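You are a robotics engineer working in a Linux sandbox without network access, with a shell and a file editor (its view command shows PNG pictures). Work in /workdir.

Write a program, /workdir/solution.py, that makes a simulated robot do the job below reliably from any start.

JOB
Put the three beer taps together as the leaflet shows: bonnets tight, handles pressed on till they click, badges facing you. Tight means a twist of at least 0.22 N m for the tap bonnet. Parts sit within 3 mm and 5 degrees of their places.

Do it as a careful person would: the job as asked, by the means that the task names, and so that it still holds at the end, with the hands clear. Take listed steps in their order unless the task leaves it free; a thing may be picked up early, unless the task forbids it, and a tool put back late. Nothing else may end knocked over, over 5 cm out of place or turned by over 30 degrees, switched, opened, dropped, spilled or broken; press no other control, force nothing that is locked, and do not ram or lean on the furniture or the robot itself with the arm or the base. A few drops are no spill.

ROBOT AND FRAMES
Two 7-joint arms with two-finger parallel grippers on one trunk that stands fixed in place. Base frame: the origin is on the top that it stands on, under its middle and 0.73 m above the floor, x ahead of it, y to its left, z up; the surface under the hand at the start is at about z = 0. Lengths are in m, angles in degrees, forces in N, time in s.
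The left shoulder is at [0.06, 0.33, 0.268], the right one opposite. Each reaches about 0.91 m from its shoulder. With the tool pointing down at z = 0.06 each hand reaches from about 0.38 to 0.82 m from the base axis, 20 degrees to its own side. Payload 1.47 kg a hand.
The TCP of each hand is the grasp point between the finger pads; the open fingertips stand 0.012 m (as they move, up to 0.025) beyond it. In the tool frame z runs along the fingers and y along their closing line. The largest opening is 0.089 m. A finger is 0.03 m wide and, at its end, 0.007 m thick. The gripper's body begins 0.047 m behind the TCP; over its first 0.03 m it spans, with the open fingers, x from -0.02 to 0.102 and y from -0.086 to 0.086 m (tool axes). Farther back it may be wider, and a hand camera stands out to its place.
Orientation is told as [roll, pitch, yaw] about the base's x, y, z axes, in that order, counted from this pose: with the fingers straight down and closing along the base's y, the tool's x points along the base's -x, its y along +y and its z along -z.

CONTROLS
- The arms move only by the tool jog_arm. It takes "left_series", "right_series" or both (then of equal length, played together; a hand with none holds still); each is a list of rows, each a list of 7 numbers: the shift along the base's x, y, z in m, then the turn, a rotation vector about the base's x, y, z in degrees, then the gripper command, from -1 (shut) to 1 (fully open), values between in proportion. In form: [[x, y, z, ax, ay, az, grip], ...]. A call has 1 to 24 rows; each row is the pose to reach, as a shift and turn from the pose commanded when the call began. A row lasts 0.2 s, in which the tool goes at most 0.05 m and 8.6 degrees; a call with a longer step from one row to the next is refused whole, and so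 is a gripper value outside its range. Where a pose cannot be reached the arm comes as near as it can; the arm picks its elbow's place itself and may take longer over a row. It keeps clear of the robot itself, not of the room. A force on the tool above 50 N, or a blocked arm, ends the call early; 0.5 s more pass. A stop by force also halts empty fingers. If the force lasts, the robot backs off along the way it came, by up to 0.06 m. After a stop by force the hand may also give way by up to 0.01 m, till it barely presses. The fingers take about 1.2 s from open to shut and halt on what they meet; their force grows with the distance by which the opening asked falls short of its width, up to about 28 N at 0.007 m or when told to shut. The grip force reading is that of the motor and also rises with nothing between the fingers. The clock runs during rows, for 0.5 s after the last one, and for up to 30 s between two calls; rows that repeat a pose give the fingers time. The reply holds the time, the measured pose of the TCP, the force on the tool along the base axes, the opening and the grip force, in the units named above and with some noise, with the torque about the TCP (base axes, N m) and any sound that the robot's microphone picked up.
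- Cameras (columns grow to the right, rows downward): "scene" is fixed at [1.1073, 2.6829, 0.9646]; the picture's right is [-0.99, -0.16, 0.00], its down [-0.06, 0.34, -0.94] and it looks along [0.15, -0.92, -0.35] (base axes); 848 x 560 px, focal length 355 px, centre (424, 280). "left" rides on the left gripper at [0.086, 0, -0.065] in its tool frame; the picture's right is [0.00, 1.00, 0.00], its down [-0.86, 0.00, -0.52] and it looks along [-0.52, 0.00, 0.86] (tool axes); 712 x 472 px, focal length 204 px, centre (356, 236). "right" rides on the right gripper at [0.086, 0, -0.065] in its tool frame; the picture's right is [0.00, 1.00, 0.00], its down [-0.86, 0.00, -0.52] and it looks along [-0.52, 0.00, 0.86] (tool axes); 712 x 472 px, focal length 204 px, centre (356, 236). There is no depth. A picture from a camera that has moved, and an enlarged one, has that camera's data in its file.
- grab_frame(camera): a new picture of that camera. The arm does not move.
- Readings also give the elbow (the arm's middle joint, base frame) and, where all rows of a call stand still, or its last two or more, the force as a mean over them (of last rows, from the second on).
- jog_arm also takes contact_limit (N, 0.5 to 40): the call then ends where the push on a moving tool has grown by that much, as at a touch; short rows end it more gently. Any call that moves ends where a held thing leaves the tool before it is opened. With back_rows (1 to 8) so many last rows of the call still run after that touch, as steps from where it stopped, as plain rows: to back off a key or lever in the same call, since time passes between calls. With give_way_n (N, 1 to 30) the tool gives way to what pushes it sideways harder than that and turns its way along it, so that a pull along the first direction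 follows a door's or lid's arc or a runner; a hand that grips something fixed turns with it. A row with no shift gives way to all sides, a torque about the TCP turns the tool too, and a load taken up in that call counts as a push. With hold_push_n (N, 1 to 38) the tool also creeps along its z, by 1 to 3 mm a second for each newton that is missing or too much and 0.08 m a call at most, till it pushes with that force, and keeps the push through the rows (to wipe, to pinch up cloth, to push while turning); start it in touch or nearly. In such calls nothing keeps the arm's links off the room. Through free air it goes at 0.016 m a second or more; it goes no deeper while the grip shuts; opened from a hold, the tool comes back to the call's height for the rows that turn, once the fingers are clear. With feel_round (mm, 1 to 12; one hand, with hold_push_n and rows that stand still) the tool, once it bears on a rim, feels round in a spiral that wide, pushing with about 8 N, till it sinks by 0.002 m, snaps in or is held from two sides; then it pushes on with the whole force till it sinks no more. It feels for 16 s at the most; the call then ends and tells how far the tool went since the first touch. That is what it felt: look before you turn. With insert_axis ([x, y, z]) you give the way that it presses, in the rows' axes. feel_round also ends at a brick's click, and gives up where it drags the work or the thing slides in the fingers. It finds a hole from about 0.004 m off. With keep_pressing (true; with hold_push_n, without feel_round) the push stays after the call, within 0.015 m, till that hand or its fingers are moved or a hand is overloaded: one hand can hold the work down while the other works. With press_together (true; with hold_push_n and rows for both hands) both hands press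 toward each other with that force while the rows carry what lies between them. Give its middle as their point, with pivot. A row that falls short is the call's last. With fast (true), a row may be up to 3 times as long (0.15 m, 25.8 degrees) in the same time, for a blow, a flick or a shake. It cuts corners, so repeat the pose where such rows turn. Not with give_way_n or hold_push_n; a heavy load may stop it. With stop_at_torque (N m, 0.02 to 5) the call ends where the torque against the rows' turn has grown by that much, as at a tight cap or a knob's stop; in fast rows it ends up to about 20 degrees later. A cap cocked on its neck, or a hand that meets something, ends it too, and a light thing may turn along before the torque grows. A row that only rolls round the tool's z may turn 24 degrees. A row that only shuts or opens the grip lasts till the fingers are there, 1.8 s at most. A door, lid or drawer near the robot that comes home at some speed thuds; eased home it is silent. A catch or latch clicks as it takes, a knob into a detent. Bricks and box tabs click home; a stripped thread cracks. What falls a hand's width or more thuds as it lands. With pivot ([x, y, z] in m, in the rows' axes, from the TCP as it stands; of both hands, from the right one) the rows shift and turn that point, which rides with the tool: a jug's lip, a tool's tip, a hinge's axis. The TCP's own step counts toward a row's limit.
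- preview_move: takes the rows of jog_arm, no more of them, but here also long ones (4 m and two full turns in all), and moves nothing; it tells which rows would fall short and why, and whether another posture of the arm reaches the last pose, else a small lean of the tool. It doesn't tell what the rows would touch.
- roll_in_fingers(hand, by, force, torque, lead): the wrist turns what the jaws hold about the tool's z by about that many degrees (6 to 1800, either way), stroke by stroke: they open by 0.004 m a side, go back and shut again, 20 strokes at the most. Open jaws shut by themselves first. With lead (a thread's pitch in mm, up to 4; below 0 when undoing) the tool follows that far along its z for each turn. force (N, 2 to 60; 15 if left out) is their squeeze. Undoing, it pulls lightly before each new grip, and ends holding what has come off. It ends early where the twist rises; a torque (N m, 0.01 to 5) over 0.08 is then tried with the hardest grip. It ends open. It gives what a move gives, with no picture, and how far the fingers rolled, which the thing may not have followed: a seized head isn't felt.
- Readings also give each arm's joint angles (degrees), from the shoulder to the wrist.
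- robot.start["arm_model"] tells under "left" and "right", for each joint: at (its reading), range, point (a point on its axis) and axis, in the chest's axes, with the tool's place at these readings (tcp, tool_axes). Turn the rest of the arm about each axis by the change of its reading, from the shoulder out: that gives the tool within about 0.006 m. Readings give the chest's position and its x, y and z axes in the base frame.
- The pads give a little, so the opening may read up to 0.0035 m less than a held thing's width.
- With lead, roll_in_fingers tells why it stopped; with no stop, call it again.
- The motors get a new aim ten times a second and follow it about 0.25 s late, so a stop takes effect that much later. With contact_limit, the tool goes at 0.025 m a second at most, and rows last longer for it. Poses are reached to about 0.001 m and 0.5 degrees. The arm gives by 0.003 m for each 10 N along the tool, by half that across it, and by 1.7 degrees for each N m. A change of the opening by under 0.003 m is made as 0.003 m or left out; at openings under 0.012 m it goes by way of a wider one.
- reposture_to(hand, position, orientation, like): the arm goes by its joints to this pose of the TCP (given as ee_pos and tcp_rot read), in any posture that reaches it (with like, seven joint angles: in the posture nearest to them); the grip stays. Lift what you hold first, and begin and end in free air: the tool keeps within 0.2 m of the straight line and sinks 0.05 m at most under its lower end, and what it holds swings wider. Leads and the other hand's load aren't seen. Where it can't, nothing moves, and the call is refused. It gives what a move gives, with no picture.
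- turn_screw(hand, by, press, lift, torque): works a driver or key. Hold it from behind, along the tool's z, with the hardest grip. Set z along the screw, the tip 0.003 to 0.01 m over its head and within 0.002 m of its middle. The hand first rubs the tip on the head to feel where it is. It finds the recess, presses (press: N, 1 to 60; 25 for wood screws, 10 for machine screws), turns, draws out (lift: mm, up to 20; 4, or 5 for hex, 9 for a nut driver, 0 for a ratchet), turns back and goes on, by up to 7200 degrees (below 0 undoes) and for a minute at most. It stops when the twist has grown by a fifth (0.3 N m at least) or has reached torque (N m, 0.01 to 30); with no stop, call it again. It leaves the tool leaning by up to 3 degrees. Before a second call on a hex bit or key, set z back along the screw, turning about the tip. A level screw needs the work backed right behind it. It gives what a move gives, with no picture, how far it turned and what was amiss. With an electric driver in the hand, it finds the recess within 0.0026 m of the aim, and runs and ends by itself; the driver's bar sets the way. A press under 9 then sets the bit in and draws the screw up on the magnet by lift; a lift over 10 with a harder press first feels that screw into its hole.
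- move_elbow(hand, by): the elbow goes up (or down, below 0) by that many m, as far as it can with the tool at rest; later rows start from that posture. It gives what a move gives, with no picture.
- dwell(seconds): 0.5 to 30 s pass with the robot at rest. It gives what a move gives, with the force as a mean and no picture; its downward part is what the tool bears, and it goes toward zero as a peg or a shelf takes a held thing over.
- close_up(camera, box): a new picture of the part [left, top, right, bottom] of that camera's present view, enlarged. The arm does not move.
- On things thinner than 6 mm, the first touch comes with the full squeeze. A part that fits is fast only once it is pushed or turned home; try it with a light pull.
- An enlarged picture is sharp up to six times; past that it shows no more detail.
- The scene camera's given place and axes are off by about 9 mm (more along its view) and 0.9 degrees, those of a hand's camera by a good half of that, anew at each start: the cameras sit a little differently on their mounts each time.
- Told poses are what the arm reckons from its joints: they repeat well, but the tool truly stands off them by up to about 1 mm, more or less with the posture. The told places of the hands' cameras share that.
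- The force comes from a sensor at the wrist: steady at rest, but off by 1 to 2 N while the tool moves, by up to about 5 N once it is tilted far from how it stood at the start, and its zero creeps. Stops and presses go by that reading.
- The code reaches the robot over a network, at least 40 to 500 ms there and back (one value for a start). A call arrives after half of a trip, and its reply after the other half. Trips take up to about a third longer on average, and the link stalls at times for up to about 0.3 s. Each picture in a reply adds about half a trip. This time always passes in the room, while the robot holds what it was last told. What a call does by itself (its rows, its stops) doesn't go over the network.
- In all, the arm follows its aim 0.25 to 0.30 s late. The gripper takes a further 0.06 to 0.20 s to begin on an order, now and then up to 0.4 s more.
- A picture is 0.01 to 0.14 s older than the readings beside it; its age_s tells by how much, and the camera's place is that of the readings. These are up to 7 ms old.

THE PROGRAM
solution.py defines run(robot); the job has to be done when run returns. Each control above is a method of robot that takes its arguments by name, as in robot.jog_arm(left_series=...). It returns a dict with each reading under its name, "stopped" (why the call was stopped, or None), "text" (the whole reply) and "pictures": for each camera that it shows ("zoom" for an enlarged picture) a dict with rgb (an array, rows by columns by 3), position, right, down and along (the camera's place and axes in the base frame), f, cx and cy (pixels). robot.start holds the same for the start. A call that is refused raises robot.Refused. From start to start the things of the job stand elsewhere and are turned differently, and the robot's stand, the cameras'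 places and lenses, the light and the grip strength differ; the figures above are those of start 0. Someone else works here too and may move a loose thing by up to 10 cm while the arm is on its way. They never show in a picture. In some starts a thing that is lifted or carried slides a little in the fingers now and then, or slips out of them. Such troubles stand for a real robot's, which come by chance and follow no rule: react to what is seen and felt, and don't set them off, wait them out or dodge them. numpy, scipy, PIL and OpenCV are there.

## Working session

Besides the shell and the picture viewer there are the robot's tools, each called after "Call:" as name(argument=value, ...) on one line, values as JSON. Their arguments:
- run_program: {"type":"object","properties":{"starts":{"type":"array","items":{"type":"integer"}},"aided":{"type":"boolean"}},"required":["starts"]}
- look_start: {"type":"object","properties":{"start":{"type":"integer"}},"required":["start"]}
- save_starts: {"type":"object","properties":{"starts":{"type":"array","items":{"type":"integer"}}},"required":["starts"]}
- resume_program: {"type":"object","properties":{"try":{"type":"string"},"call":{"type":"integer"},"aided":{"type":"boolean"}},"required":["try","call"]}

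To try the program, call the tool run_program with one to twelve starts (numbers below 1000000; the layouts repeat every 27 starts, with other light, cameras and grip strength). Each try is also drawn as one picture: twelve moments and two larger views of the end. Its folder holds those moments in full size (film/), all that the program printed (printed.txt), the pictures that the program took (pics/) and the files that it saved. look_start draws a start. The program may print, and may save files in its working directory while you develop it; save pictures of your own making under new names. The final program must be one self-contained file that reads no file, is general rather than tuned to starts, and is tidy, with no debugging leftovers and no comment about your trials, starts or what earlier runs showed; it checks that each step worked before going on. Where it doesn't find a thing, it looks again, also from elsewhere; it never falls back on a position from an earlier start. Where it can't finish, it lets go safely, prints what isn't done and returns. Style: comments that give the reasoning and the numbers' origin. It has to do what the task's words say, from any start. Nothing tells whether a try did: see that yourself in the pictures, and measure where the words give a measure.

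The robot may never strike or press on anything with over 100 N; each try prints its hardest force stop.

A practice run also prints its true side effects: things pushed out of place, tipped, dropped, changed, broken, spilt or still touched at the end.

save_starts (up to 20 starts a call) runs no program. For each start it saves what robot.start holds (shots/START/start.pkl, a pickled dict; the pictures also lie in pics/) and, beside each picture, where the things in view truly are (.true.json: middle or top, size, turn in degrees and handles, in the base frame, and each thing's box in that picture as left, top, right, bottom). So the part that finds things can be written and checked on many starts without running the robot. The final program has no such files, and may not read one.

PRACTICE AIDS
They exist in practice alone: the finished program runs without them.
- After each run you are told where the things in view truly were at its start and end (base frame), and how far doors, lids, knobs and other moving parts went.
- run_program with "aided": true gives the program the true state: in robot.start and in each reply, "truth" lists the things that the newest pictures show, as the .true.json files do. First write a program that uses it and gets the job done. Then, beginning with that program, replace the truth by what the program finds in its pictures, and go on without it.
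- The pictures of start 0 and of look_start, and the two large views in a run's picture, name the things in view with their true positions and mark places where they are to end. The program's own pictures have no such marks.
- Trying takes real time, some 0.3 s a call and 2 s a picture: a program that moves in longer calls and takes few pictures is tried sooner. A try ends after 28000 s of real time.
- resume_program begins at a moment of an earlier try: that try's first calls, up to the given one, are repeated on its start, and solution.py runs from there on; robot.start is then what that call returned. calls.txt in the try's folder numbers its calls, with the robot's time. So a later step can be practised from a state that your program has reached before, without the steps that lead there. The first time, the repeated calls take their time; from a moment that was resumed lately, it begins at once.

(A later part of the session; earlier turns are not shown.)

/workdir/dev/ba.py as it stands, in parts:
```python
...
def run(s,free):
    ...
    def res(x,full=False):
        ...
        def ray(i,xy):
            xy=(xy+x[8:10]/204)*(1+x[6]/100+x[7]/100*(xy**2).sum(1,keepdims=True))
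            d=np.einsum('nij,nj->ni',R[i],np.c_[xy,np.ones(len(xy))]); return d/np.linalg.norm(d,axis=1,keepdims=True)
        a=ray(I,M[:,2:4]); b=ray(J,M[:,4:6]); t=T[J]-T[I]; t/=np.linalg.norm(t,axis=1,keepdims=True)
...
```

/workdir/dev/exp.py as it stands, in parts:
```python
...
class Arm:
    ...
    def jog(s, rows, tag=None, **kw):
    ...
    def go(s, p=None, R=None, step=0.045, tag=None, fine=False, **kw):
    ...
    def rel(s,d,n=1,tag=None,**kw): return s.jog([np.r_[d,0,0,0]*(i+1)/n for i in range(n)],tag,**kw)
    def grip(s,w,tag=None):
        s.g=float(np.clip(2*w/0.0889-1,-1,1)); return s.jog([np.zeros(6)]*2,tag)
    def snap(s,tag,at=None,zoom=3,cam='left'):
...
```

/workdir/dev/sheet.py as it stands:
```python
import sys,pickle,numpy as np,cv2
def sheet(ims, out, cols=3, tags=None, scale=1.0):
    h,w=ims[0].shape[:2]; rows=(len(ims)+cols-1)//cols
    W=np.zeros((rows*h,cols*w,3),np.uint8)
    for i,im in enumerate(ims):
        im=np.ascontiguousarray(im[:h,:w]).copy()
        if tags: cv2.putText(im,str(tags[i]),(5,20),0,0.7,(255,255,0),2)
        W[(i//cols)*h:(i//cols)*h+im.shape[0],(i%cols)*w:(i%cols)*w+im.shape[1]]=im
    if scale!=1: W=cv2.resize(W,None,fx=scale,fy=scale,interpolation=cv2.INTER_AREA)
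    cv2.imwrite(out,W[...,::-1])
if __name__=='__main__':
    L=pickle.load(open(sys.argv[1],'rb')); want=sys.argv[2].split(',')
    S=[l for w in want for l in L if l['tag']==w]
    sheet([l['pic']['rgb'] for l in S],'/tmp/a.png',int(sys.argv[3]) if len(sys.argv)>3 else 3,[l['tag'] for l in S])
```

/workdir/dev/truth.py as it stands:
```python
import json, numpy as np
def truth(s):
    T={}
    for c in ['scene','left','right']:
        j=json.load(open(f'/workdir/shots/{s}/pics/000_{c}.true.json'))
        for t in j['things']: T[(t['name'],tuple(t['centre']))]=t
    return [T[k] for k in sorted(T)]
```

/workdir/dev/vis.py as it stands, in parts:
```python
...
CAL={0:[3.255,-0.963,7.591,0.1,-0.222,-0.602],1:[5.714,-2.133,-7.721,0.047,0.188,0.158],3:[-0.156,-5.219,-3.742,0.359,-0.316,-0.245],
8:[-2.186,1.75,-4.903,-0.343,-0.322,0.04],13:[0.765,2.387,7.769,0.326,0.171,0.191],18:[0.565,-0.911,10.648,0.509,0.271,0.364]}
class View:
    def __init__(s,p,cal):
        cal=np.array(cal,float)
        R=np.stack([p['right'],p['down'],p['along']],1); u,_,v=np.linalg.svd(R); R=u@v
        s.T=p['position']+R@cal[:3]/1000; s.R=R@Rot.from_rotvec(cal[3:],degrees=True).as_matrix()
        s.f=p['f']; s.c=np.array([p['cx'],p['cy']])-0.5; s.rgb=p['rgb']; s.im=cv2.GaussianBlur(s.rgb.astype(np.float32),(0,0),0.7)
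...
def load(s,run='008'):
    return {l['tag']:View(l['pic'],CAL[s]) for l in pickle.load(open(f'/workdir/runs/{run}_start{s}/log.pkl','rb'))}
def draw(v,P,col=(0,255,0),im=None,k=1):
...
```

View /tmp/a.png

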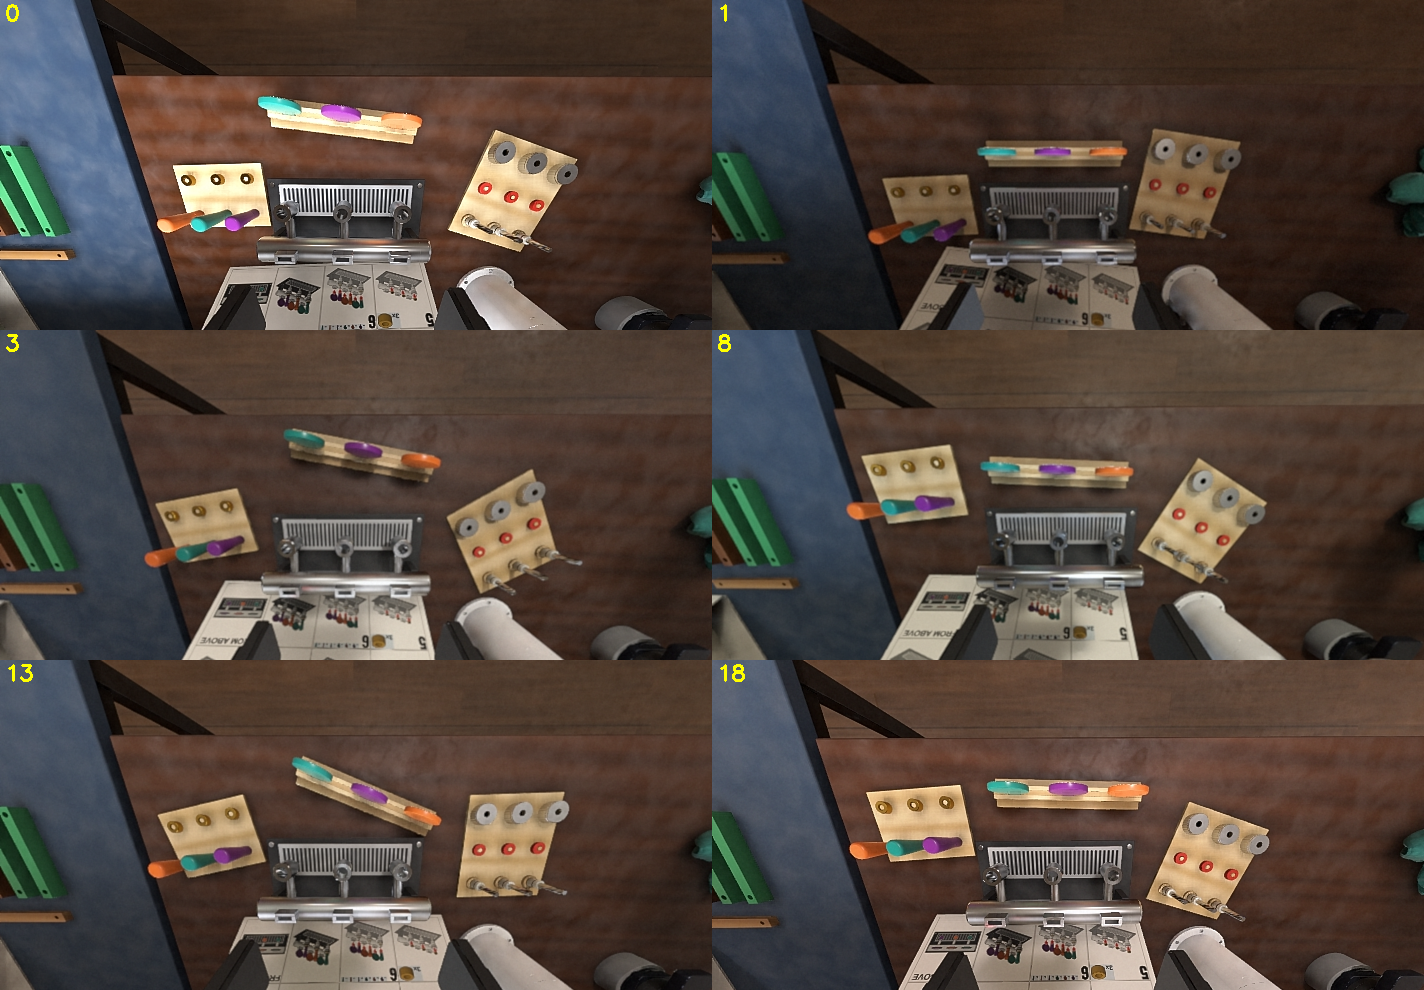

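```bash
mkdir -p /workdir/dev/src; cd /workdir/dev; cat > src/0_head.py <<'E'
import itertools

import cv2
import numpy as np
from scipy.optimize import least_squares
from scipy.spatial.transform import Rotation

UP = np.array([0.0, 0.0, 1.0])


def turn(vector):
    """Rotation matrix of a rotation vector in degrees."""
    return Rotation.from_rotvec(np.asarray(vector, float), degrees=True).as_matrix()


def turn_between(start, end):
    """Rotation vector in degrees that takes the axes start to the axes end."""
    return Rotation.from_matrix(end @ start.T).as_rotvec(degrees=True)


def unit(v):
    return v / np.maximum(np.linalg.norm(v, axis=-1, keepdims=True), 1e-12)


def norm(v):
    return float(np.linalg.norm(v))


class Pose:
    """A place and three axes (the columns of a matrix)."""

    def __init__(self, place, axes=np.eye(3)):
        self.place = np.array(place, float)
        self.axes = np.array(axes, float)

    def outer(self, points):
        return np.asarray(points, float) @ self.axes.T + self.place

    def inner(self, points):
        return (np.asarray(points, float) - self.place) @ self.axes

    def __matmul__(self, other):
        return Pose(self.outer(other.place), self.axes @ other.axes)

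    def inverse(self):
        return Pose(self.inner(np.zeros(3)), self.axes.T)

    def shifted(self, shift):
        return Pose(self.place + shift, self.axes)

    def tilt(self):
        return float(np.degrees(np.arccos(np.clip(self.axes[2, 2], -1, 1))))

E
cat > src/1_shapes.py <<'E'

def circle(radius, height, count):
    """Points and tangents of a circle about z."""
    angle = np.linspace(0, 2 * np.pi, count, endpoint=False)
    cos, sin = np.cos(angle), np.sin(angle)
    return np.c_[radius * cos, radius * sin, np.full(count, height)], np.c_[-sin, cos, 0 * sin]


def line(start, end, count):
    """Points and tangents of a straight edge, without its corners."""
    start, end = np.array(start, float), np.array(end, float)
    share = np.linspace(0.12, 0.88, count)[:, None]
    return start + share * (end - start), np.tile(unit(end - start), (count, 1))


def joined(curves):
    return np.vstack([c[0] for c in curves]), np.vstack([c[1] for c in curves])


class Turned:
    """A turned part: its outline as (radius, height) and the circles that show as edges."""

    def __init__(self, outline, circles, sides=()):
        self.radii, self.heights = np.array(outline, float).T
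        self.height, self.radius = self.heights[-1], self.radii.max()
        self.circles = joined([circle(r, z, int(24 + 2400 * r)) for r, z in circles])
        self.sides = sides

    def contains(self, points):
        radius = np.interp(points[..., 2], self.heights, self.radii, left=0, right=0)
        return np.hypot(points[..., 0], points[..., 1]) < radius - 1e-5

    def curves(self, eye):
        curves = [self.circles]
        away, bearing = np.hypot(eye[0], eye[1]), np.arctan2(eye[1], eye[0])
        for low, high in self.sides:
            # A cone's outline lies where its tangent plane passes through the eye.
            r0, r1 = np.interp([low, high], self.heights, self.radii)
            reach = r0 + (r1 - r0) / (high - low) * (eye[2] - low)
            if abs(reach) < away:
                for angle in bearing + np.array([-1, 1]) * np.arccos(reach / away):
                    out = np.array([np.cos(angle), np.sin(angle), 0])
                    curves.append(line(r0 * out + low * UP, r1 * out + high * UP,
                                       int(4 + 500 * (high - low))))
        return joined(curves)

    def edges(self, eye):
        """Points and tangents of the edges seen from eye, all in the part's own frame."""
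        points, tangents = self.curves(eye)
        steps = np.geomspace(0.0003, 0.1, 40)[:, None]
        sight = points[:, None] + steps * unit(eye - points)[:, None]
        seen = ~self.contains(sight).any(axis=1)
        return points[seen], tangents[seen]


class Badge(Turned):
    """A disc on a flat tab; x is the way that the print faces."""

    def __init__(self):
        self.height, self.radius, self.middle = 0.079, 0.03, 0.049
        rims = [circle(self.radius, x, 64) for x in (-0.004, 0.004)]
        rims = [(p[:, [2, 0, 1]] + self.middle * UP, t[:, [2, 0, 1]]) for p, t in rims]
        self.circles = joined(rims)

    def contains(self, points):
        off_middle = np.hypot(points[..., 1], points[..., 2] - self.middle)
        return (off_middle < self.radius - 1e-5) & (abs(points[..., 0]) < 0.00399)

    def curves(self, eye):
        curves = [self.circles]
        away = np.hypot(eye[1], eye[2] - self.middle)
        bearing = np.arctan2(eye[2] - self.middle, eye[1])
        for angle in bearing + np.array([-1, 1]) * np.arccos(min(1, self.radius / away)):
            y, z = self.radius * np.cos(angle), self.middle + self.radius * np.sin(angle)
            curves.append(line([-0.003, y, z], [0.003, y, z], 10))
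        return joined(curves)


class Slot(Turned):
    """The mouth of a badge's socket, in the plane z = 0."""

    def __init__(self, x=0.0035, y=0.0105):
        corners = [(-x, -y, 0), (x, -y, 0), (x, y, 0), (-x, y, 0), (-x, -y, 0)]
        self.circles = joined([line(a, b, 12) for a, b in zip(corners, corners[1:])])

    def edges(self, eye):
        return self.circles


SHAPES = {
    'piston': Turned([(0.008, 0), (0.008, 0.03), (0.0045, 0.03001), (0.0045, 0.075),
                      (0.0033, 0.077)],
                     [(0.0077, 0.03), (0.0033, 0.077)], [(0.01, 0.03), (0.034, 0.075)]),
    'seal': Turned([(0.011, 0), (0.011, 0.009)], [(0.011, 0), (0.011, 0.009), (0.0052, 0.009)],
                   [(0, 0.009)]),
    'bonnet': Turned([(0.0175, 0), (0.0175, 0.021)], [(0.0175, 0.021), (0.0052, 0.021)]),
    'collar': Turned([(0.01, 0), (0.01, 0.0114), (0.0094, 0.012)],
                     [(0.01, 0), (0.0096, 0.012), (0.005, 0.012)], [(0, 0.0114)]),
    'handle': Turned([(0.0087, 0), (0.0087, 0.022), (0.0125, 0.077), (0.0115, 0.080),
                      (0.009, 0.082)],
                     [(0.0087, 0), (0.0122, 0.079)], [(0, 0.022), (0.022, 0.077)]),
    'badge': Badge(),
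    'rim': Turned([(0.0135, -0.001), (0.0135, 0)], [(0.0135, 0), (0.0084, 0)]),
    'slot': Slot(),
}

E
cat > src/2_vision.py <<'E'

class Shot:
    """One picture of the hand camera, with the camera's pose corrected for its mount."""

    def __init__(self, picture, mount):
        self.rgb = np.ascontiguousarray(picture['rgb'])
        # The square root evens out the contrast of edges in light and in shade.
        self.soft = cv2.GaussianBlur(16 * np.sqrt(self.rgb.astype(np.float32) + 4), (0, 0), 0.7)
        self.f = picture['f']
        self.centre = np.array([picture['cx'], picture['cy']]) - 0.5
        self.size = np.array(self.rgb.shape[1::-1])
        axes = np.array([picture['right'], picture['down'], picture['along']], float).T
        self.told = Pose(picture['position'], Rotation.from_matrix(axes).as_matrix())
        self.camera = self.told @ mount

    def pixels(self, points):
        inner = self.camera.inner(points)
        return self.centre + self.f * inner[..., :2] / np.maximum(inner[..., 2:], 1e-3)

    def rays(self, pixels):
        flat = (np.asarray(pixels, float) - self.centre) / self.f
        return unit(np.concatenate([flat, np.ones_like(flat[..., :1])], -1)) @ self.camera.axes.T

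    def shows(self, pixels, margin=3):
        return ((pixels > margin) & (pixels < self.size - 1 - margin)).all(axis=-1)

    @staticmethod
    def sample(image, pixels):
        pixels = np.atleast_2d(pixels).astype(np.float32)
        if pixels.ndim == 2:
            return Shot.sample(image, pixels[None])[0]
        return cv2.remap(image, pixels[..., 0], pixels[..., 1], cv2.INTER_LINEAR,
                         borderMode=cv2.BORDER_REPLICATE)


def find_mount(shots):
    """The camera's true pose in its told frame, and the number of matches that agree."""
    sift = cv2.SIFT_create(1500, contrastThreshold=0.015, enable_precise_upscale=True)
    marks = []
    for shot in shots:
        keys, looks = sift.detectAndCompute(cv2.cvtColor(shot.rgb, cv2.COLOR_RGB2GRAY), None)
        flat = (np.array([key.pt for key in keys]) - shot.centre) / shot.f
        marks.append((unit(np.c_[flat, np.ones(len(flat))]), looks))
    pairs = []
    for i, j in itertools.combinations(range(len(shots)), 2):
        if norm(shots[i].told.place - shots[j].told.place) > 0.03:
            for best, second in cv2.BFMatcher().knnMatch(marks[i][1], marks[j][1], k=2):
                if best.distance < 0.72 * second.distance:
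                    pairs.append([i, j, *marks[i][0][best.queryIdx], *marks[j][0][best.trainIdx]])
    pairs = np.array(pairs)
    first, second = pairs[:, :2].astype(int).T
    told_axes = np.array([shot.told.axes for shot in shots])
    told_eyes = np.array([shot.told.place for shot in shots])
    focal = np.array([shot.f for shot in shots])
    to_pixels = 1.4 / np.hypot(1 / focal[first], 1 / focal[second])

    def misses(x):
        axes, eyes = told_axes @ turn(x[3:]), told_eyes + told_axes @ x[:3] / 1000
        a = np.einsum('nij,nj->ni', axes[first], pairs[:, 2:5])
        b = np.einsum('nij,nj->ni', axes[second], pairs[:, 5:8])
        base = unit(eyes[second] - eyes[first])
        spread = (np.cross(base, a) ** 2 + np.cross(base, b) ** 2).sum(axis=1)
        return to_pixels * (np.cross(a, b) * base).sum(axis=1) / np.sqrt(spread)

    x = np.zeros(6)
    for scale in (4, 2, 1, 0.5):
        x = least_squares(misses, x, loss='cauchy', f_scale=scale).x
    return Pose(x[:3] / 1000, turn(x[3:])), int((abs(misses(x)) < 1).sum())


def level_grid(middle, half, height, step):
    """Points of a level grid, rows along x and columns along y."""
    xs, ys = (m + np.arange(-h, h + step / 2, step) for m, h in zip(middle, half))
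    return np.stack(np.broadcast_arrays(xs[:, None], ys[None], height), -1)


def ring_scores(shots, grid, radii):
    """For each point of a level grid, how well circles of these radii about it show."""
    step = grid[1, 0, 0] - grid[0, 0, 0]
    reach = int(max(radii) / step) + 2
    x, y = np.mgrid[-reach:reach + 1, -reach:reach + 1]
    weight = sum(np.exp(-((np.hypot(x, y) - r / step) / 0.9) ** 2) / np.sqrt(r) for r in radii)
    weight, angle = weight / weight.sum(), 2 * np.arctan2(y, x)
    total, count = 0.0, 0.0
    for shot in shots:
        pixels = shot.pixels(grid)
        flat = cv2.GaussianBlur(shot.sample(shot.soft, pixels), (0, 0), 0.6)
        gx, gy = cv2.Sobel(flat, -1, 0, 1) / 8, cv2.Sobel(flat, -1, 1, 0) / 8
        xx, yy, xy = (gx * gx).sum(-1), (gy * gy).sum(-1), (gx * gy).sum(-1)
        strength = xx + yy + 6.0 ** 2
        score = (cv2.filter2D((xx - yy) / strength, -1, weight * np.cos(angle))
                 + cv2.filter2D(2 * xy / strength, -1, weight * np.sin(angle)))
        sharp = shot.f / np.linalg.norm(grid - shot.camera.place, axis=-1)
        vote = shot.shows(pixels, 10) * np.minimum(1, sharp / 1200) ** 2
        total, count = total + vote * score, count + vote
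    return total / (count + 0.2)


def peaks(grid, scores, apart, most):
    """The best points of a grid with their scores, no two nearer than apart."""
    scores, found = scores.copy(), []
    for _ in range(most):
        at = np.unravel_index(scores.argmax(), scores.shape)
        found.append((grid[at], float(scores[at])))
        scores[np.linalg.norm(grid - grid[at], axis=-1) < apart] = -np.inf
    return found


def fit_edges(shots, shape, posed, spread, reaches=(0.002, 0.0012, 0.0007, 0.0005)):
    """Fit a shape to the edges in the pictures."""
    spread = np.array(spread, float)
    x, support = np.zeros(len(spread)), 0.0
    for reach in reaches:
        pose, found, total = posed(x * spread), [], 0
        for shot in shots:
            points, tangents = shape.edges(pose.inner(shot.camera.place))
            pixels = shot.pixels(pose.outer(points))
            along = unit(shot.pixels(pose.outer(points + 1e-4 * tangents)) - pixels)
            normals = along[:, ::-1] * [-1, 1]
            span = max(1.5, reach * shot.f / norm(pose.place - shot.camera.place))
            offsets = np.arange(-np.ceil(span) - 1, np.ceil(span) + 1.1, 0.5)
            across = pixels[:, None] + offsets[:, None] * normals[:, None]
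            profile = sum(shot.sample(shot.soft, across + k * along[:, None])
                          for k in (-1, 0, 1)) / 3
            slope = np.linalg.norm(profile[:, 2:] - profile[:, :-2], axis=2)
            left, mid, right = slope[:, :-2], slope[:, 1:-1], slope[:, 2:]
            offsets = offsets[2:-2]
            merit = np.sqrt(mid) * np.exp(-0.5 * (offsets / span) ** 2) * (mid >= left) * (mid > right)
            best = np.arange(len(merit)), merit.argmax(axis=1)
            bend = np.minimum(left[best] - 2 * mid[best] + right[best], -1e-6)
            offset = offsets[best[1]] + 0.25 * (left[best] - right[best]) / bend
            shown = shot.shows(pixels, 6)
            good = shown & (merit[best] > 2)
            total += shown.sum()
            edge = pixels + offset[:, None] * normals
            found.append((shot, points[good], edge[good], normals[good], span / 4))

        def misses(x):
            pose = posed(x * spread)
            return np.concatenate([((shot.pixels(pose.outer(points)) - edge) * normals).sum(1) / scale
                                   for shot, points, edge, normals, scale in found])

        def softened(x):
            miss = misses(x)
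            return np.r_[np.sign(miss) * np.sqrt(np.log1p(miss ** 2)), x]

        x = least_squares(softened, x, max_nfev=12).x
        support = (abs(misses(x)) < 1.5).sum() / max(total, 1)
    return posed(x * spread), float(support)

E
cat > off.py <<'E'
import sys,pickle,glob,json,time,numpy as np,cv2
np.set_printoptions(precision=4,suppress=True,linewidth=170)
for f in sorted(glob.glob('/workdir/dev/src/*.py')): exec(compile(open(f).read(),f,'exec'))
sys.path.insert(0,'/workdir/dev')
from vis import CAL
from sheet import sheet
from truth import truth
def mount(s): c=np.array(CAL[s]); return Pose(c[:3]/1000,turn(c[3:]))
def load(s,run='008'): return {l['tag']:Shot(l['pic'],mount(s)) for l in pickle.load(open(f'/workdir/runs/{run}_start{s}/log.pkl','rb'))}
def overlay(shot,shape,pose,k=1,im=None,col=(0,255,0)):
    im=cv2.resize(shot.rgb,None,fx=k,fy=k,interpolation=cv2.INTER_CUBIC) if im is None else im
    for u in shot.pixels(pose.outer(shape.edges(pose.inner(shot.camera.place))[0])):
        cv2.circle(im,tuple(int(a) for a in np.round(((u+.5)*k-.5)*16)),10,col,-1,cv2.LINE_AA,4)
    return im
def crop(shot,shape,pose,n=300,half=None):
    P=shot.pixels(pose.outer(shape.edges(pose.inner(shot.camera.place))[0])); c=(P.max(0)+P.min(0))/2; h=half or (P.max(0)-P.min(0)).max()*0.65
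    k=n/2/h; M=np.array([[k,0,n/2-k*c[0]],[0,k,n/2-k*c[1]]]); im=cv2.warpAffine(shot.rgb,M,(n,n),flags=cv2.INTER_CUBIC)
    for u in (P-c)*k+n/2: cv2.circle(im,tuple(int(a) for a in np.round(u*16)),10,(0,255,0),-1,cv2.LINE_AA,4)
    return im
E
cat > /tmp/t1.py <<'E'
exec(open('/workdir/dev/off.py').read())
for s in (0,1,3,8,13,18):
    V=load(s); wide=[V[k] for k in 'f0 f90 f180 f270 ft top badge b2 b1'.split()]
    t=time.time(); m,n=find_mount(list(V.values())); print(s,n,m.place*1000,Rotation.from_matrix(m.axes).as_rotvec(degrees=True),CAL[s],'%.1fs'%(time.time()-t))
    for name,z,radii in (('rim',.106,(.0137,.0084)),('seal',.017,(.011,.0052)),('bonnet',.029,(.0175,.0052)),('collar',.02,(.0098,.005)),('pist',.038,(.0078,)),('top',.085,(.0035,))):
        t=time.time(); g=level_grid((.27,.62),(.22,.46),z,.001); sc=ring_scores(wide,g,radii)
        print('  ',name,' '.join('(%.3f %.3f) %.2f'%(p[0],p[1],v) for p,v in peaks(g,sc,.02,5)),'%.1fs'%(time.time()-t))
E
python3 /tmp/t1.py
```

```text
0 1291 [ 3.479 -1.033  7.779] [ 0.118 -0.254 -0.621] [3.255, -0.963, 7.591, 0.1, -0.222, -0.602] 1.7s
   rim (0.260 0.640) 0.57 (0.260 0.730) 0.56 (0.260 0.550) 0.53 (0.337 0.286) 0.30 (0.350 0.321) 0.28 0.8s
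   seal (0.305 0.823) 0.66 (0.290 0.379) 0.65 (0.303 0.878) 0.60 (0.274 0.327) 0.60 (0.301 0.933) 0.59 0.7s
   bonnet (0.351 0.367) 0.66 (0.333 0.309) 0.63 (0.316 0.251) 0.58 (0.305 0.815) 0.23 (0.277 0.636) 0.22 0.8s
   collar (0.305 0.822) 0.79 (0.303 0.877) 0.74 (0.302 0.932) 0.72 (0.290 0.381) 0.62 (0.274 0.329) 0.59 0.7s
   pist (0.307 0.878) 0.36 (0.303 0.809) 0.36 (0.306 0.928) 0.33 (0.310 0.828) 0.28 (0.196 0.293) 0.25 0.7s
   top (0.343 0.319) 0.50 (0.330 0.275) 0.49 (0.356 0.363) 0.48 (0.227 0.399) 0.44 (0.315 0.920) 0.44 0.6s
1 1655 [ 5.511 -2.453 -7.615] [0.026 0.222 0.161] [5.714, -2.133, -7.721, 0.047, 0.188, 0.158] 2.8s
   rim (0.260 0.549) 0.58 (0.260 0.729) 0.58 (0.260 0.639) 0.55 (0.357 0.331) 0.26 (0.066 0.559) 0.26 0.8s
   seal (0.301 0.443) 0.58 (0.293 0.389) 0.54 (0.291 0.833) 0.51 (0.286 0.334) 0.48 (0.289 0.889) 0.48 0.7s
   bonnet (0.346 0.320) 0.59 (0.363 0.440) 0.58 (0.355 0.380) 0.53 (0.292 0.826) 0.21 (0.279 0.639) 0.21 0.8s
   collar (0.301 0.444) 0.57 (0.294 0.390) 0.53 (0.291 0.832) 0.52 (0.289 0.887) 0.51 (0.286 0.336) 0.48 0.7s
   pist (0.222 0.343) 0.29 (0.296 0.936) 0.23 (0.291 0.819) 0.22 (0.294 0.887) 0.22 (0.361 0.448) 0.22 0.7s
   top (0.355 0.326) 0.48 (0.221 0.343) 0.45 (0.229 0.398) 0.41 (0.361 0.373) 0.38 (0.236 0.453) 0.34 0.6s
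3 2007 [-0.407 -5.319 -3.77 ] [ 0.332 -0.256 -0.275] [-0.156, -5.219, -3.742, 0.359, -0.316, -0.245] 2.6s
   rim (0.260 0.551) 0.70 (0.260 0.731) 0.65 (0.260 0.641) 0.58 (0.091 0.583) 0.30 (0.356 0.325) 0.29 0.8s
   seal (0.260 0.329) 0.55 (0.232 0.376) 0.52 (0.288 0.282) 0.48 (0.319 0.868) 0.47 (0.309 0.923) 0.45 0.7s
   bonnet (0.282 0.413) 0.61 (0.344 0.308) 0.61 (0.313 0.361) 0.57 (0.318 0.861) 0.20 (0.279 0.640) 0.20 0.8s
   collar (0.310 0.922) 0.53 (0.260 0.331) 0.52 (0.319 0.867) 0.51 (0.232 0.378) 0.50 (0.300 0.976) 0.45 0.7s
   pist (0.233 0.249) 0.30 (0.304 0.972) 0.28 (0.314 0.919) 0.27 (0.281 0.421) 0.24 (0.293 0.286) 0.24 0.7s
   top (0.353 0.318) 0.48 (0.258 0.853) 0.44 (0.233 0.249) 0.44 (0.204 0.296) 0.43 (0.248 0.908) 0.40 0.5s
8 1745 [-2.667  1.697 -4.668] [-0.331 -0.234  0.04 ] [-2.186, 1.75, -4.903, -0.343, -0.322, 0.04] 2.5s
   rim (0.260 0.550) 0.62 (0.260 0.640) 0.55 (0.260 0.730) 0.51 (0.093 0.605) 0.31 (0.368 0.941) 0.27 0.7s
   seal (0.292 0.413) 0.60 (0.267 0.364) 0.57 (0.383 0.858) 0.55 (0.241 0.316) 0.50 (0.377 0.913) 0.50 0.7s
   bonnet (0.350 0.389) 0.58 (0.321 0.335) 0.53 (0.293 0.281) 0.51 (0.279 0.639) 0.23 (0.380 0.851) 0.22 0.8s
   collar (0.382 0.857) 0.62 (0.293 0.414) 0.60 (0.267 0.366) 0.57 (0.377 0.912) 0.55 (0.371 0.966) 0.52 0.7s
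   pist (0.370 0.961) 0.32 (0.373 0.911) 0.29 (0.381 0.860) 0.28 (0.241 0.460) 0.24 (0.280 0.363) 0.22 0.7s
   top (0.334 0.339) 0.46 (0.312 0.298) 0.44 (0.367 0.947) 0.43 (0.356 0.381) 0.40 (0.371 0.907) 0.38 0.5s
13 1718 [0.875 1.832 8.284] [0.288 0.164 0.167] [0.765, 2.387, 7.769, 0.326, 0.171, 0.191] 2.4s
   rim (0.260 0.730) 0.64 (0.260 0.550) 0.58 (0.260 0.640) 0.54 (0.354 0.302) 0.30 (0.337 0.927) 0.28 0.7s
   seal (0.283 0.388) 0.63 (0.285 0.333) 0.59 (0.347 0.839) 0.55 (0.336 0.894) 0.51 (0.286 0.277) 0.51 0.6s
   bonnet (0.345 0.395) 0.66 (0.348 0.274) 0.65 (0.347 0.334) 0.63 (0.345 0.832) 0.22 (0.277 0.639) 0.21 0.7s
   collar (0.347 0.839) 0.58 (0.283 0.390) 0.55 (0.336 0.893) 0.53 (0.285 0.334) 0.52 (0.326 0.946) 0.50 0.6s
   pist (0.328 0.941) 0.28 (0.219 0.386) 0.27 (0.337 0.893) 0.27 (0.347 0.843) 0.27 (0.293 0.284) 0.25 0.6s
   top (0.353 0.292) 0.52 (0.352 0.338) 0.50 (0.218 0.386) 0.48 (0.308 0.337) 0.42 (0.219 0.331) 0.41 0.5s
18 1123 [ 0.377 -1.226 11.405] [0.532 0.311 0.357] [0.565, -0.911, 10.648, 0.509, 0.271, 0.364] 1.4s
   rim (0.260 0.550) 0.62 (0.260 0.730) 0.60 (0.259 0.640) 0.56 (0.325 0.301) 0.29 (0.347 0.374) 0.27 0.7s
   seal (0.271 0.402) 0.67 (0.254 0.350) 0.62 (0.369 0.825) 0.56 (0.366 0.880) 0.54 (0.238 0.297) 0.54 0.7s
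   bonnet (0.331 0.389) 0.61 (0.296 0.273) 0.61 (0.314 0.332) 0.57 (0.275 0.643) 0.21 (0.366 0.818) 0.20 0.7s
   collar (0.271 0.404) 0.65 (0.369 0.825) 0.61 (0.255 0.352) 0.60 (0.366 0.880) 0.59 (0.362 0.935) 0.58 0.7s
   pist (0.362 0.881) 0.30 (0.368 0.829) 0.29 (0.359 0.933) 0.28 (0.193 0.369) 0.24 (0.330 0.400) 0.23 0.7s
   top (0.192 0.369) 0.47 (0.315 0.293) 0.47 (0.328 0.336) 0.46 (0.362 0.882) 0.44 (0.208 0.422) 0.42 0.5s
```

```bash
cd /workdir; cat > /tmp/t2.py <<'E'
exec(open('/workdir/dev/off.py').read())
V=load(0,'007'); W=load(0,'009')
sh=SHAPES['piston']
p,sup=fit_edges([V['piston'],V['b1']],sh,lambda x:Pose(np.array([.212,.346,.008])+x),[.002]*3); print(p.place,sup)
v=V['piston']; e=p.inner(v.camera.place); d=unit(e*[1,1,0])
zs=np.arange(0,.032,.0005); P=p.outer(d*.008+zs[:,None]*UP); print([(round(z*1000,1),int(c)) for z,c in zip(zs,Shot.sample(v.rgb,v.pixels(P)).mean(1))])
ims=[crop(V['piston'],sh,p,450)]
for name,c,tags in (('handle',[.237,.875,.008],['handle','b2']),('collar',[.303,.877,.008],['collar','b2']),('seal',[.274,.328,.008],['seal','b1']),('bonnet',[.333,.31,.008],['bonnet','b1'])):
    p,sup=fit_edges([V[t] for t in tags],SHAPES[name],lambda x:Pose(np.array(c)+x),[.002]*3); print(name,p.place,sup); ims.append(crop(V[tags[0]],SHAPES[name],p,450))
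p,sup=fit_edges([V[t] for t in ('badgefront','badgefront2')],SHAPES['badge'],lambda x:Pose(np.array([.401,.642,.008])+x[:3],turn([0,0,-6+x[3]])),[.002]*3+[3]); print(p.place,sup,p.axes[:,0]); ims.append(crop(V['badgefront2'],SHAPES['badge'],p,450))
sheet(ims,'/tmp/a.png',3)
E
python3 /tmp/t2.py
```

```text
[0.214 0.346 0.01 ] 0.7482014388489209
[(np.float64(0.0), 67), (np.float64(0.5), 70), (np.float64(1.0), 69), (np.float64(1.5), 70), (np.float64(2.0), 72), (np.float64(2.5), 73), (np.float64(3.0), 86), (np.float64(3.5), 83), (np.float64(4.0), 93), (np.float64(4.5), 108), (np.float64(5.0), 107), (np.float64(5.5), 104), (np.float64(6.0), 112), (np.float64(6.5), 108), (np.float64(7.0), 129), (np.float64(7.5), 11), (np.float64(8.0), 9), (np.float64(8.5), 11), (np.float64(9.0), 6), (np.float64(9.5), 90), (np.float64(10.0), 83), (np.float64(10.5), 84), (np.float64(11.0), 81), (np.float64(11.5), 84), (np.float64(12.0), 88), (np.float64(12.5), 90), (np.float64(13.0), 95), (np.float64(13.5), 95), (np.float64(14.0), 101), (np.float64(14.5), 100), (np.float64(15.0), 100), (np.float64(15.5), 102), (np.float64(16.0), 102), (np.float64(16.5), 103), (np.float64(17.0), 104), (np.float64(17.5), 104), (np.float64(18.0), 109), (np.float64(18.5), 108), (np.float64(19.0), 107), (np.float64(19.5), 110), (np.float64(20.0), 113), (np.float64(20.5), 108), (np.float64(21.0), 14), (np.float64(21.5), 18), (np.float64(22.0), 17), (np.float64(22.5), 13), (np.float64(23.0), 69), (np.float64(23.5), 117), (np.float64(24.0), 111), (np.float64(24.5), 111), (np.float64(25.0), 111), (np.float64(25.5), 112), (np.float64(26.0), 114), (np.float64(26.5), 112), (np.float64(27.0), 112), (np.float64(27.5), 113), (np.float64(28.0), 115), (np.float64(28.5), 115), (np.float64(29.0), 117), (np.float64(29.5), 111), (np.float64(30.0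), 104), (np.float64(30.5), 169), (np.float64(31.0), 159), (np.float64(31.5), 155)]
handle [0.241 0.875 0.011] 0.7033333333333334
collar [0.302 0.877 0.007] 0.7701612903225806
seal [0.271 0.327 0.004] 0.6653543307086615
bonnet [0.333 0.309 0.008] 0.8431372549019608
[0.401 0.642 0.008] 0.5663716814159292 [ 0.994 -0.111 -0.   ]
```

View /tmp/a.png

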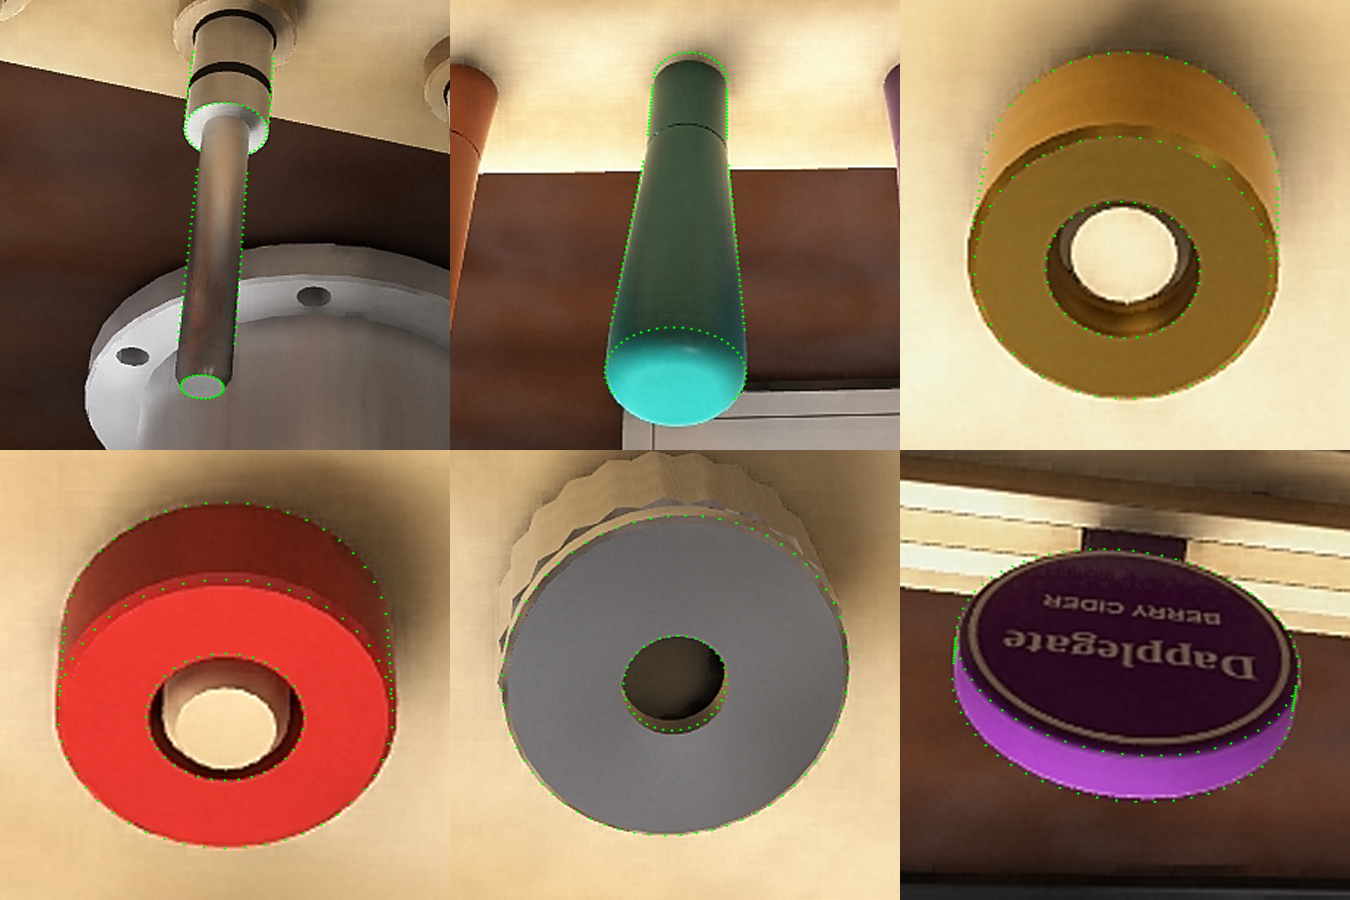

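```bash
cd /workdir; cat dev/exp.py > solution.py; cat >> solution.py <<'E'
def run(robot):
    a=Arm(robot,g=2*.048/.0889-1)
    def turn(deg,step,tag=None,**kw):
        n=int(np.ceil(abs(deg)/step)); return a.jog([[0,0,0,0,0,deg*(k+1)/n] for k in range(n)],tag,**kw)
    a.go([.2604,.6402,.127]); turn(150,23); a.jog([np.zeros(6)]*5,'zero'); a.grip(0); a.jog([np.zeros(6)]*5,'shut')
    for i in range(22):
        r=a.jog([[0,0,0,0,0,-3]]*5)
        print(i,r['left_tcp_rot'][2],r['left_moment'],r['left_force'],r['left_width'],r['stopped'],[l for l in r['text'].split('\n') if 'heard' in l])
        if r['left_moment'][2]>0.9: break
    a.grip(.048,'open'); a.snap('t',a.p+[0,0,-.025],4); a.rel([0,0,.07],3)
    print(r.keys())
E
```

```text
(no output)
```

Call:
resume_program(try="017_start0", call=135, aided=true)

```text
start 0: the program ran to its end; ended at 289 s after 30 calls; force stops 0; side effects: none; picture: runs/021_start0/film.png
truly, at the start (base frame, m): tap piston middle [0.196, 0.294, 0.047], turned 73.0 degrees; red seal middle [0.258, 0.275, 0.013], turned 73.0 degrees; brass collar middle [0.304, 0.822, 0.014], turned 92.0 degrees; teal badge middle [0.411, 0.732, 0.048], turned 84.0 degrees; tap piston middle [0.212, 0.346, 0.047], turned 73.0 degrees; red seal middle [0.274, 0.328, 0.013], turned 73.0 degrees; brass collar middle [0.303, 0.877, 0.014], turned 92.0 degrees; orange badge middle [0.392, 0.553, 0.048], turned 84.0 degrees; tap piston middle [0.227, 0.399, 0.047], turned 73.0 degrees; red seal middle [0.29, 0.38, 0.013], turned 73.0 degrees; brass collar middle [0.301, 0.932, 0.014], turned 92.0 degrees; purple badge middle [0.401, 0.642, 0.048], turned 84.0 degrees; tap bonnet middle [0.316, 0.252, 0.019], turned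 73.0 degrees; teal tap handle middle [0.237, 0.875, 0.049], turned 92.0 degrees; tap bonnet middle [0.333, 0.31, 0.019], turned 73.0 degrees; orange tap handle middle [0.235, 0.93, 0.049], turned 92.0 degrees
truly, at the end (base frame, m): tap piston middle [0.196, 0.293, 0.047], turned 73.0 degrees; red seal middle [0.258, 0.275, 0.013], turned 73.0 degrees; brass collar middle [0.304, 0.822, 0.014], turned 92.0 degrees; teal badge middle [0.411, 0.732, 0.048], turned 84.0 degrees; tap piston middle [0.212, 0.346, 0.047], turned 73.0 degrees; brass collar middle [0.303, 0.877, 0.014], turned 92.0 degrees; orange badge middle [0.392, 0.553, 0.048], turned 84.0 degrees; tap piston middle [0.26, 0.64, 0.114], turned 74.0 degrees; red seal middle [0.29, 0.38, 0.013], turned 73.0 degrees; brass collar middle [0.301, 0.932, 0.014], turned 92.0 degrees; purple badge middle [0.401, 0.642, 0.048], turned 84.0 degrees; tap bonnet middle [0.316, 0.252, 0.019], turned 73.0 degrees; teal tap handle middle [0.237, 0.875, 0.049], turned 92.0 degrees; tap bonnet middle [0.26, 0.64, 0.108], turned 56.0 degrees; orange tap handle middle [0.235, 0.93, 0.049], turned 92.0 degrees; tap bonnet middle [0.351, 0.368, 0.019], turned 73.0 degrees
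zero t237 [0.2602, 0.6402, 0.1269] e [-0.2  0.  -0.1] [ 0.4  0.1 -0.1] F [-0.4, -0.1, -0.4] M [0.02, -0.06, 0.0] w 0.0484 0.1 []
shut t241 [0.2608, 0.64, 0.1269] e [ 0.4 -0.2 -0.1] [ 0.4  0.1 -0.1] F [-0.5, -0.3, -0.4] M [0.1, -0.2, 0.07] w 0.0356 28.1 []
0 -82.3 [0.13, -0.19, 0.39] [-0.5, 0.7, -0.5] 0.0356 None []
1 -85.2 [0.08, 0.03, 0.28] [-0.3, -0.2, -0.1] 0.0361 None []
2 -88.5 [0.02, -0.07, 0.26] [-0.2, -0.2, -0.3] 0.0361 None []
3 -91.3 [0.0, 0.01, 0.16] [0.2, -0.2, -0.2] 0.0361 None []
4 -94.4 [0.09, 0.01, 0.21] [-1.1, 2.0, -0.4] 0.0356 None []
5 -97.5 [0.06, 0.03, 0.1] [-0.4, 0.0, -0.2] 0.0356 None []
6 -100.9 [0.05, -0.07, 0.08] [-0.1, 0.0, -0.5] 0.0353 None []
7 -103.5 [0.02, -0.04, 0.05] [0.7, 0.9, -0.5] 0.0347 None []
8 -106.1 [0.01, -0.02, 0.32] [0.6, 1.2, -0.6] 0.0347 None []
9 -109.2 [0.21, 0.17, 0.36] [-0.4, -0.4, -0.2] 0.0353 None []
10 -112.4 [0.13, 0.05, 0.44] [-0.2, -0.1, -0.4] 0.0356 None []
11 -115.2 [0.14, 0.08, 0.38] [0.1, 0.1, -0.4] 0.0356 None []
12 -118.4 [0.08, 0.02, 0.37] [-0.2, 0.2, -0.4] 0.0361 None []
13 -121.4 [0.07, 0.0, 0.21] [0.0, -0.5, -0.3] 0.0361 None []
14 -124.6 [0.0, -0.07, 0.25] [-0.3, -0.3, -0.1] 0.0361 None []
15 -127.6 [-0.02, -0.16, 0.04] [-0.2, -0.3, -0.4] 0.0356 None []
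16 -130.7 [0.11, 0.09, 0.07] [0.2, 0.0, -0.3] 0.0356 None []
17 -133.9 [0.04, -0.08, -0.14] [0.2, -0.5, -0.3] 0.0353 None []
18 -136.4 [0.16, 0.1, 0.37] [0.4, -0.5, -0.3] 0.0347 None []
19 -139.1 [0.02, 0.05, 0.42] [0.4, -0.1, -0.1] 0.0347 None []
20 -142.2 [0.09, 0.01, 0.5] [-0.1, -0.1, -0.3] 0.0353 None []
21 -145.4 [0.14, 0.03, 0.28] [0.4, -0.9, -0.4] 0.0356 None []
open t287 [0.2609, 0.6403, 0.1264] e [ 0.5  0.1 -0.6] [ 0.1 -0.5 -0.2] F [0.0, -0.4, -0.5] M [0.07, -0.02, 0.0] w 0.0476 0.0 []
   truth tap piston [0.26, 0.64, 0.114] [0.075, 0.152] yaw 74.0 tilt 0
   truth tap bonnet [0.26, 0.64, 0.108] [0.097, 0.118] yaw 56.0 tilt 0
dict_keys(['stopped', 'text', 'time', 'left_ee_pos', 'left_tcp_rot', 'left_force', 'left_mean force', 'left_moment', 'left_width', 'left_grip_force', 'left_joint angles', 'left_elbow', 'right_ee_pos', 'right_tcp_rot', 'right_force', 'right_mean force', 'right_moment', 'right_width', 'right_grip_force', 'right_joint angles', 'right_elbow', "left joints allow a turn about the tool's z of", 'chest position', 'chest axes', 'truth', 'pictures'])
```

```bash
cd /workdir; cat > /tmp/t3.py <<'E'
exec(open('/workdir/dev/off.py').read())
import collections
D=collections.defaultdict(list)
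def hsv(c):
    h=cv2.cvtColor((np.array(c,np.float32)/255).reshape(1,-1,3),cv2.COLOR_RGB2HSV)[0]; h[:,0]=(h[:,0]+30)%360-30; return h
for s in (0,1,3,8,13,18):
    V=load(s); wide=[V[k] for k in 'f90 f180 f270 top badge b2 b1'.split()]
    for t in truth(s):
        c=np.array(t['centre']); n=t['name']; c[2]=t['foot_top_z'][1]
        if 'seal' in n or 'collar' in n: P=circle(.0078,0,8)[0]+c
        elif 'bonnet' in n: P=circle(.012,0,8)[0]+c
        elif 'handle' in n: P=np.array([c-[0,0,z] for z in (0,.01,.02,.03,.04,.05,.06)])
        elif 'badge' in n: P=np.array([c-[0,0,z] for z in (.002,.01,.02,.03,.04,.05)])
        else: continue
        for v in wide:
            u=v.pixels(P)
            if v.shows(u).all() and u[:,1].max()<270: D[n,s]+=list(Shot.sample(v.rgb,u))
    g=level_grid((.3,.2),(.12,.02),0,.01).reshape(-1,3); v=V['top']; D['table',s]+=list(Shot.sample(v.rgb,v.pixels(g)))
    g=level_grid((.44,.7),(.005,.2),0,.005).reshape(-1,3); D['table',s]+=list(Shot.sample(v.rgb,v.pixels(g)))
for k in sorted(D):
    h=hsv(D[k]); q=np.percentile(h,[10,50,90],axis=0); print(k,'H',q[:,0].round(0),'S',q[:,1].round(2),'V',q[:,2].round(2))
E
python3 /tmp/t3.py
```

```text
('brass collar', 0) H [33. 36. 37.] S [0.74 0.87 0.98] V [0.25 0.31 0.36]
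('brass collar', 1) H [35. 37. 39.] S [0.56 0.7  0.8 ] V [0.28 0.35 0.4 ]
('brass collar', 3) H [36. 37. 39.] S [0.64 0.72 0.8 ] V [0.33 0.41 0.54]
('brass collar', 8) H [40. 41. 44.] S [0.57 0.67 0.72] V [0.4  0.54 0.89]
('brass collar', 13) H [36. 37. 39.] S [0.51 0.7  0.75] V [0.47 0.54 0.64]
('brass collar', 18) H [36. 37. 46.] S [0.62 0.72 0.77] V [0.48 0.62 0.99]
('orange badge', 0) H [23. 26. 32.] S [0.44 0.59 0.74] V [0.95 0.98 1.  ]
('orange badge', 1) H [22. 23. 24.] S [0.67 0.72 0.76] V [0.75 0.9  0.97]
('orange badge', 3) H [20. 21. 21.] S [0.62 0.77 0.83] V [0.54 0.71 0.9 ]
('orange badge', 8) H [22. 23. 24.] S [0.62 0.72 0.75] V [0.71 0.82 0.95]
('orange badge', 13) H [19. 22. 22.] S [0.64 0.75 0.8 ] V [0.62 0.82 0.96]
('orange badge', 18) H [21. 23. 25.] S [0.38 0.69 0.79] V [0.97 1.   1.  ]
('orange tap handle', 0) H [20. 20. 30.] S [0.45 0.71 0.8 ] V [0.58 0.62 1.  ]
('orange tap handle', 1) H [18. 19. 20.] S [0.76 0.86 0.87] V [0.35 0.4  0.69]
('orange tap handle', 3) H [ 19.  20. 169.] S [0.57 0.77 0.83] V [0.4  0.58 0.75]
('orange tap handle', 8) H [21. 22. 74.] S [0.66 0.77 0.79] V [0.55 0.61 0.86]
('orange tap handle', 13) H [ 20.  20. 172.] S [0.65 0.74 0.83] V [0.4  0.63 0.91]
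('orange tap handle', 18) H [ 20.  21. 171.] S [0.68 0.7  0.82] V [0.5  0.74 0.99]
('purple badge', 0) H [291. 292. 301.] S [0.41 0.62 0.65] V [0.76 0.82 0.91]
('purple badge', 1) H [284. 286. 289.] S [0.49 0.64 0.67] V [0.42 0.66 0.77]
('purple badge', 3) H [295. 298. 309.] S [0.34 0.54 0.67] V [0.22 0.31 0.56]
('purple badge', 8) H [274. 281. 284.] S [0.5  0.62 0.67] V [0.47 0.59 0.66]
('purple badge', 13) H [290. 292. 301.] S [0.44 0.58 0.66] V [0.42 0.55 0.65]
('purple badge', 18) H [298. 300. 304.] S [0.39 0.6  0.65] V [0.57 0.66 0.79]
('red seal', 0) H [3. 4. 6.] S [0.76 0.78 0.81] V [0.76 0.84 0.91]
('red seal', 1) H [ 4.  6. 10.] S [0.74 0.77 0.79] V [0.44 0.49 0.54]
('red seal', 3) H [ 4.  6. 12.] S [0.69 0.74 0.76] V [0.6  0.65 0.68]
('red seal', 8) H [ 4.  6. 12.] S [0.7  0.74 0.77] V [0.53 0.66 0.75]
('red seal', 13) H [3. 4. 8.] S [0.71 0.74 0.76] V [0.64 0.69 0.72]
('red seal', 18) H [3. 4. 7.] S [0.72 0.76 0.78] V [0.73 0.82 0.9 ]
('table', 0) H [16. 19. 21.] S [0.37 0.48 0.58] V [0.27 0.35 0.53]
('table', 1) H [17. 19. 21.] S [0.38 0.48 0.55] V [0.18 0.26 0.3 ]
('table', 3) H [17. 19. 35.] S [0.26 0.38 0.47] V [0.27 0.31 0.44]
('table', 8) H [20. 22. 24.] S [0.28 0.39 0.47] V [0.27 0.32 0.39]
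('table', 13) H [16. 18. 20.] S [0.33 0.42 0.49] V [0.29 0.35 0.4 ]
('table', 18) H [14. 17. 18.] S [0.32 0.44 0.52] V [0.32 0.4  0.44]
('tap bonnet', 0) H [17. 22. 30.] S [0.06 0.09 0.12] V [0.38 0.41 0.46]
('tap bonnet', 1) H [21. 28. 32.] S [0.12 0.15 0.18] V [0.35 0.41 0.6 ]
('tap bonnet', 3) H [24. 31. 36.] S [0.03 0.09 0.11] V [0.44 0.53 0.66]
('tap bonnet', 8) H [42. 48. 60.] S [0.05 0.08 0.12] V [0.41 0.49 0.63]
('tap bonnet', 13) H [15. 27. 35.] S [0.04 0.07 0.08] V [0.6  0.65 0.73]
('tap bonnet', 18) H [10. 22. 28.] S [0.06 0.11 0.16] V [0.56 0.61 0.71]
('teal badge', 0) H [167. 175. 176.] S [0.32 0.67 0.73] V [0.79 0.87 0.97]
('teal badge', 1) H [174. 178. 179.] S [0.59 0.72 0.75] V [0.4  0.64 0.74]
('teal badge', 3) H [160. 170. 173.] S [0.32 0.55 0.73] V [0.26 0.32 0.54]
('teal badge', 8) H [177. 178. 183.] S [0.58 0.68 0.76] V [0.49 0.58 0.63]
('teal badge', 13) H [169. 173. 175.] S [0.44 0.63 0.73] V [0.56 0.64 0.7 ]
('teal badge', 18) H [168. 171. 172.] S [0.48 0.64 0.71] V [0.63 0.7  0.77]
('teal tap handle', 0) H [ 89. 154. 176.] S [0.23 0.34 0.71] V [0.33 0.36 0.82]
('teal tap handle', 1) H [143. 166. 175.] S [0.42 0.57 0.69] V [0.18 0.21 0.36]
('teal tap handle', 3) H [154. 167. 296.] S [0.41 0.56 0.63] V [0.28 0.36 0.47]
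('teal tap handle', 8) H [169. 177. 255.] S [0.51 0.65 0.77] V [0.31 0.51 0.58]
('teal tap handle', 13) H [132. 165. 174.] S [0.26 0.57 0.67] V [0.24 0.41 0.58]
('teal tap handle', 18) H [147. 167. 172.] S [0.28 0.55 0.68] V [0.29 0.51 0.68]
```

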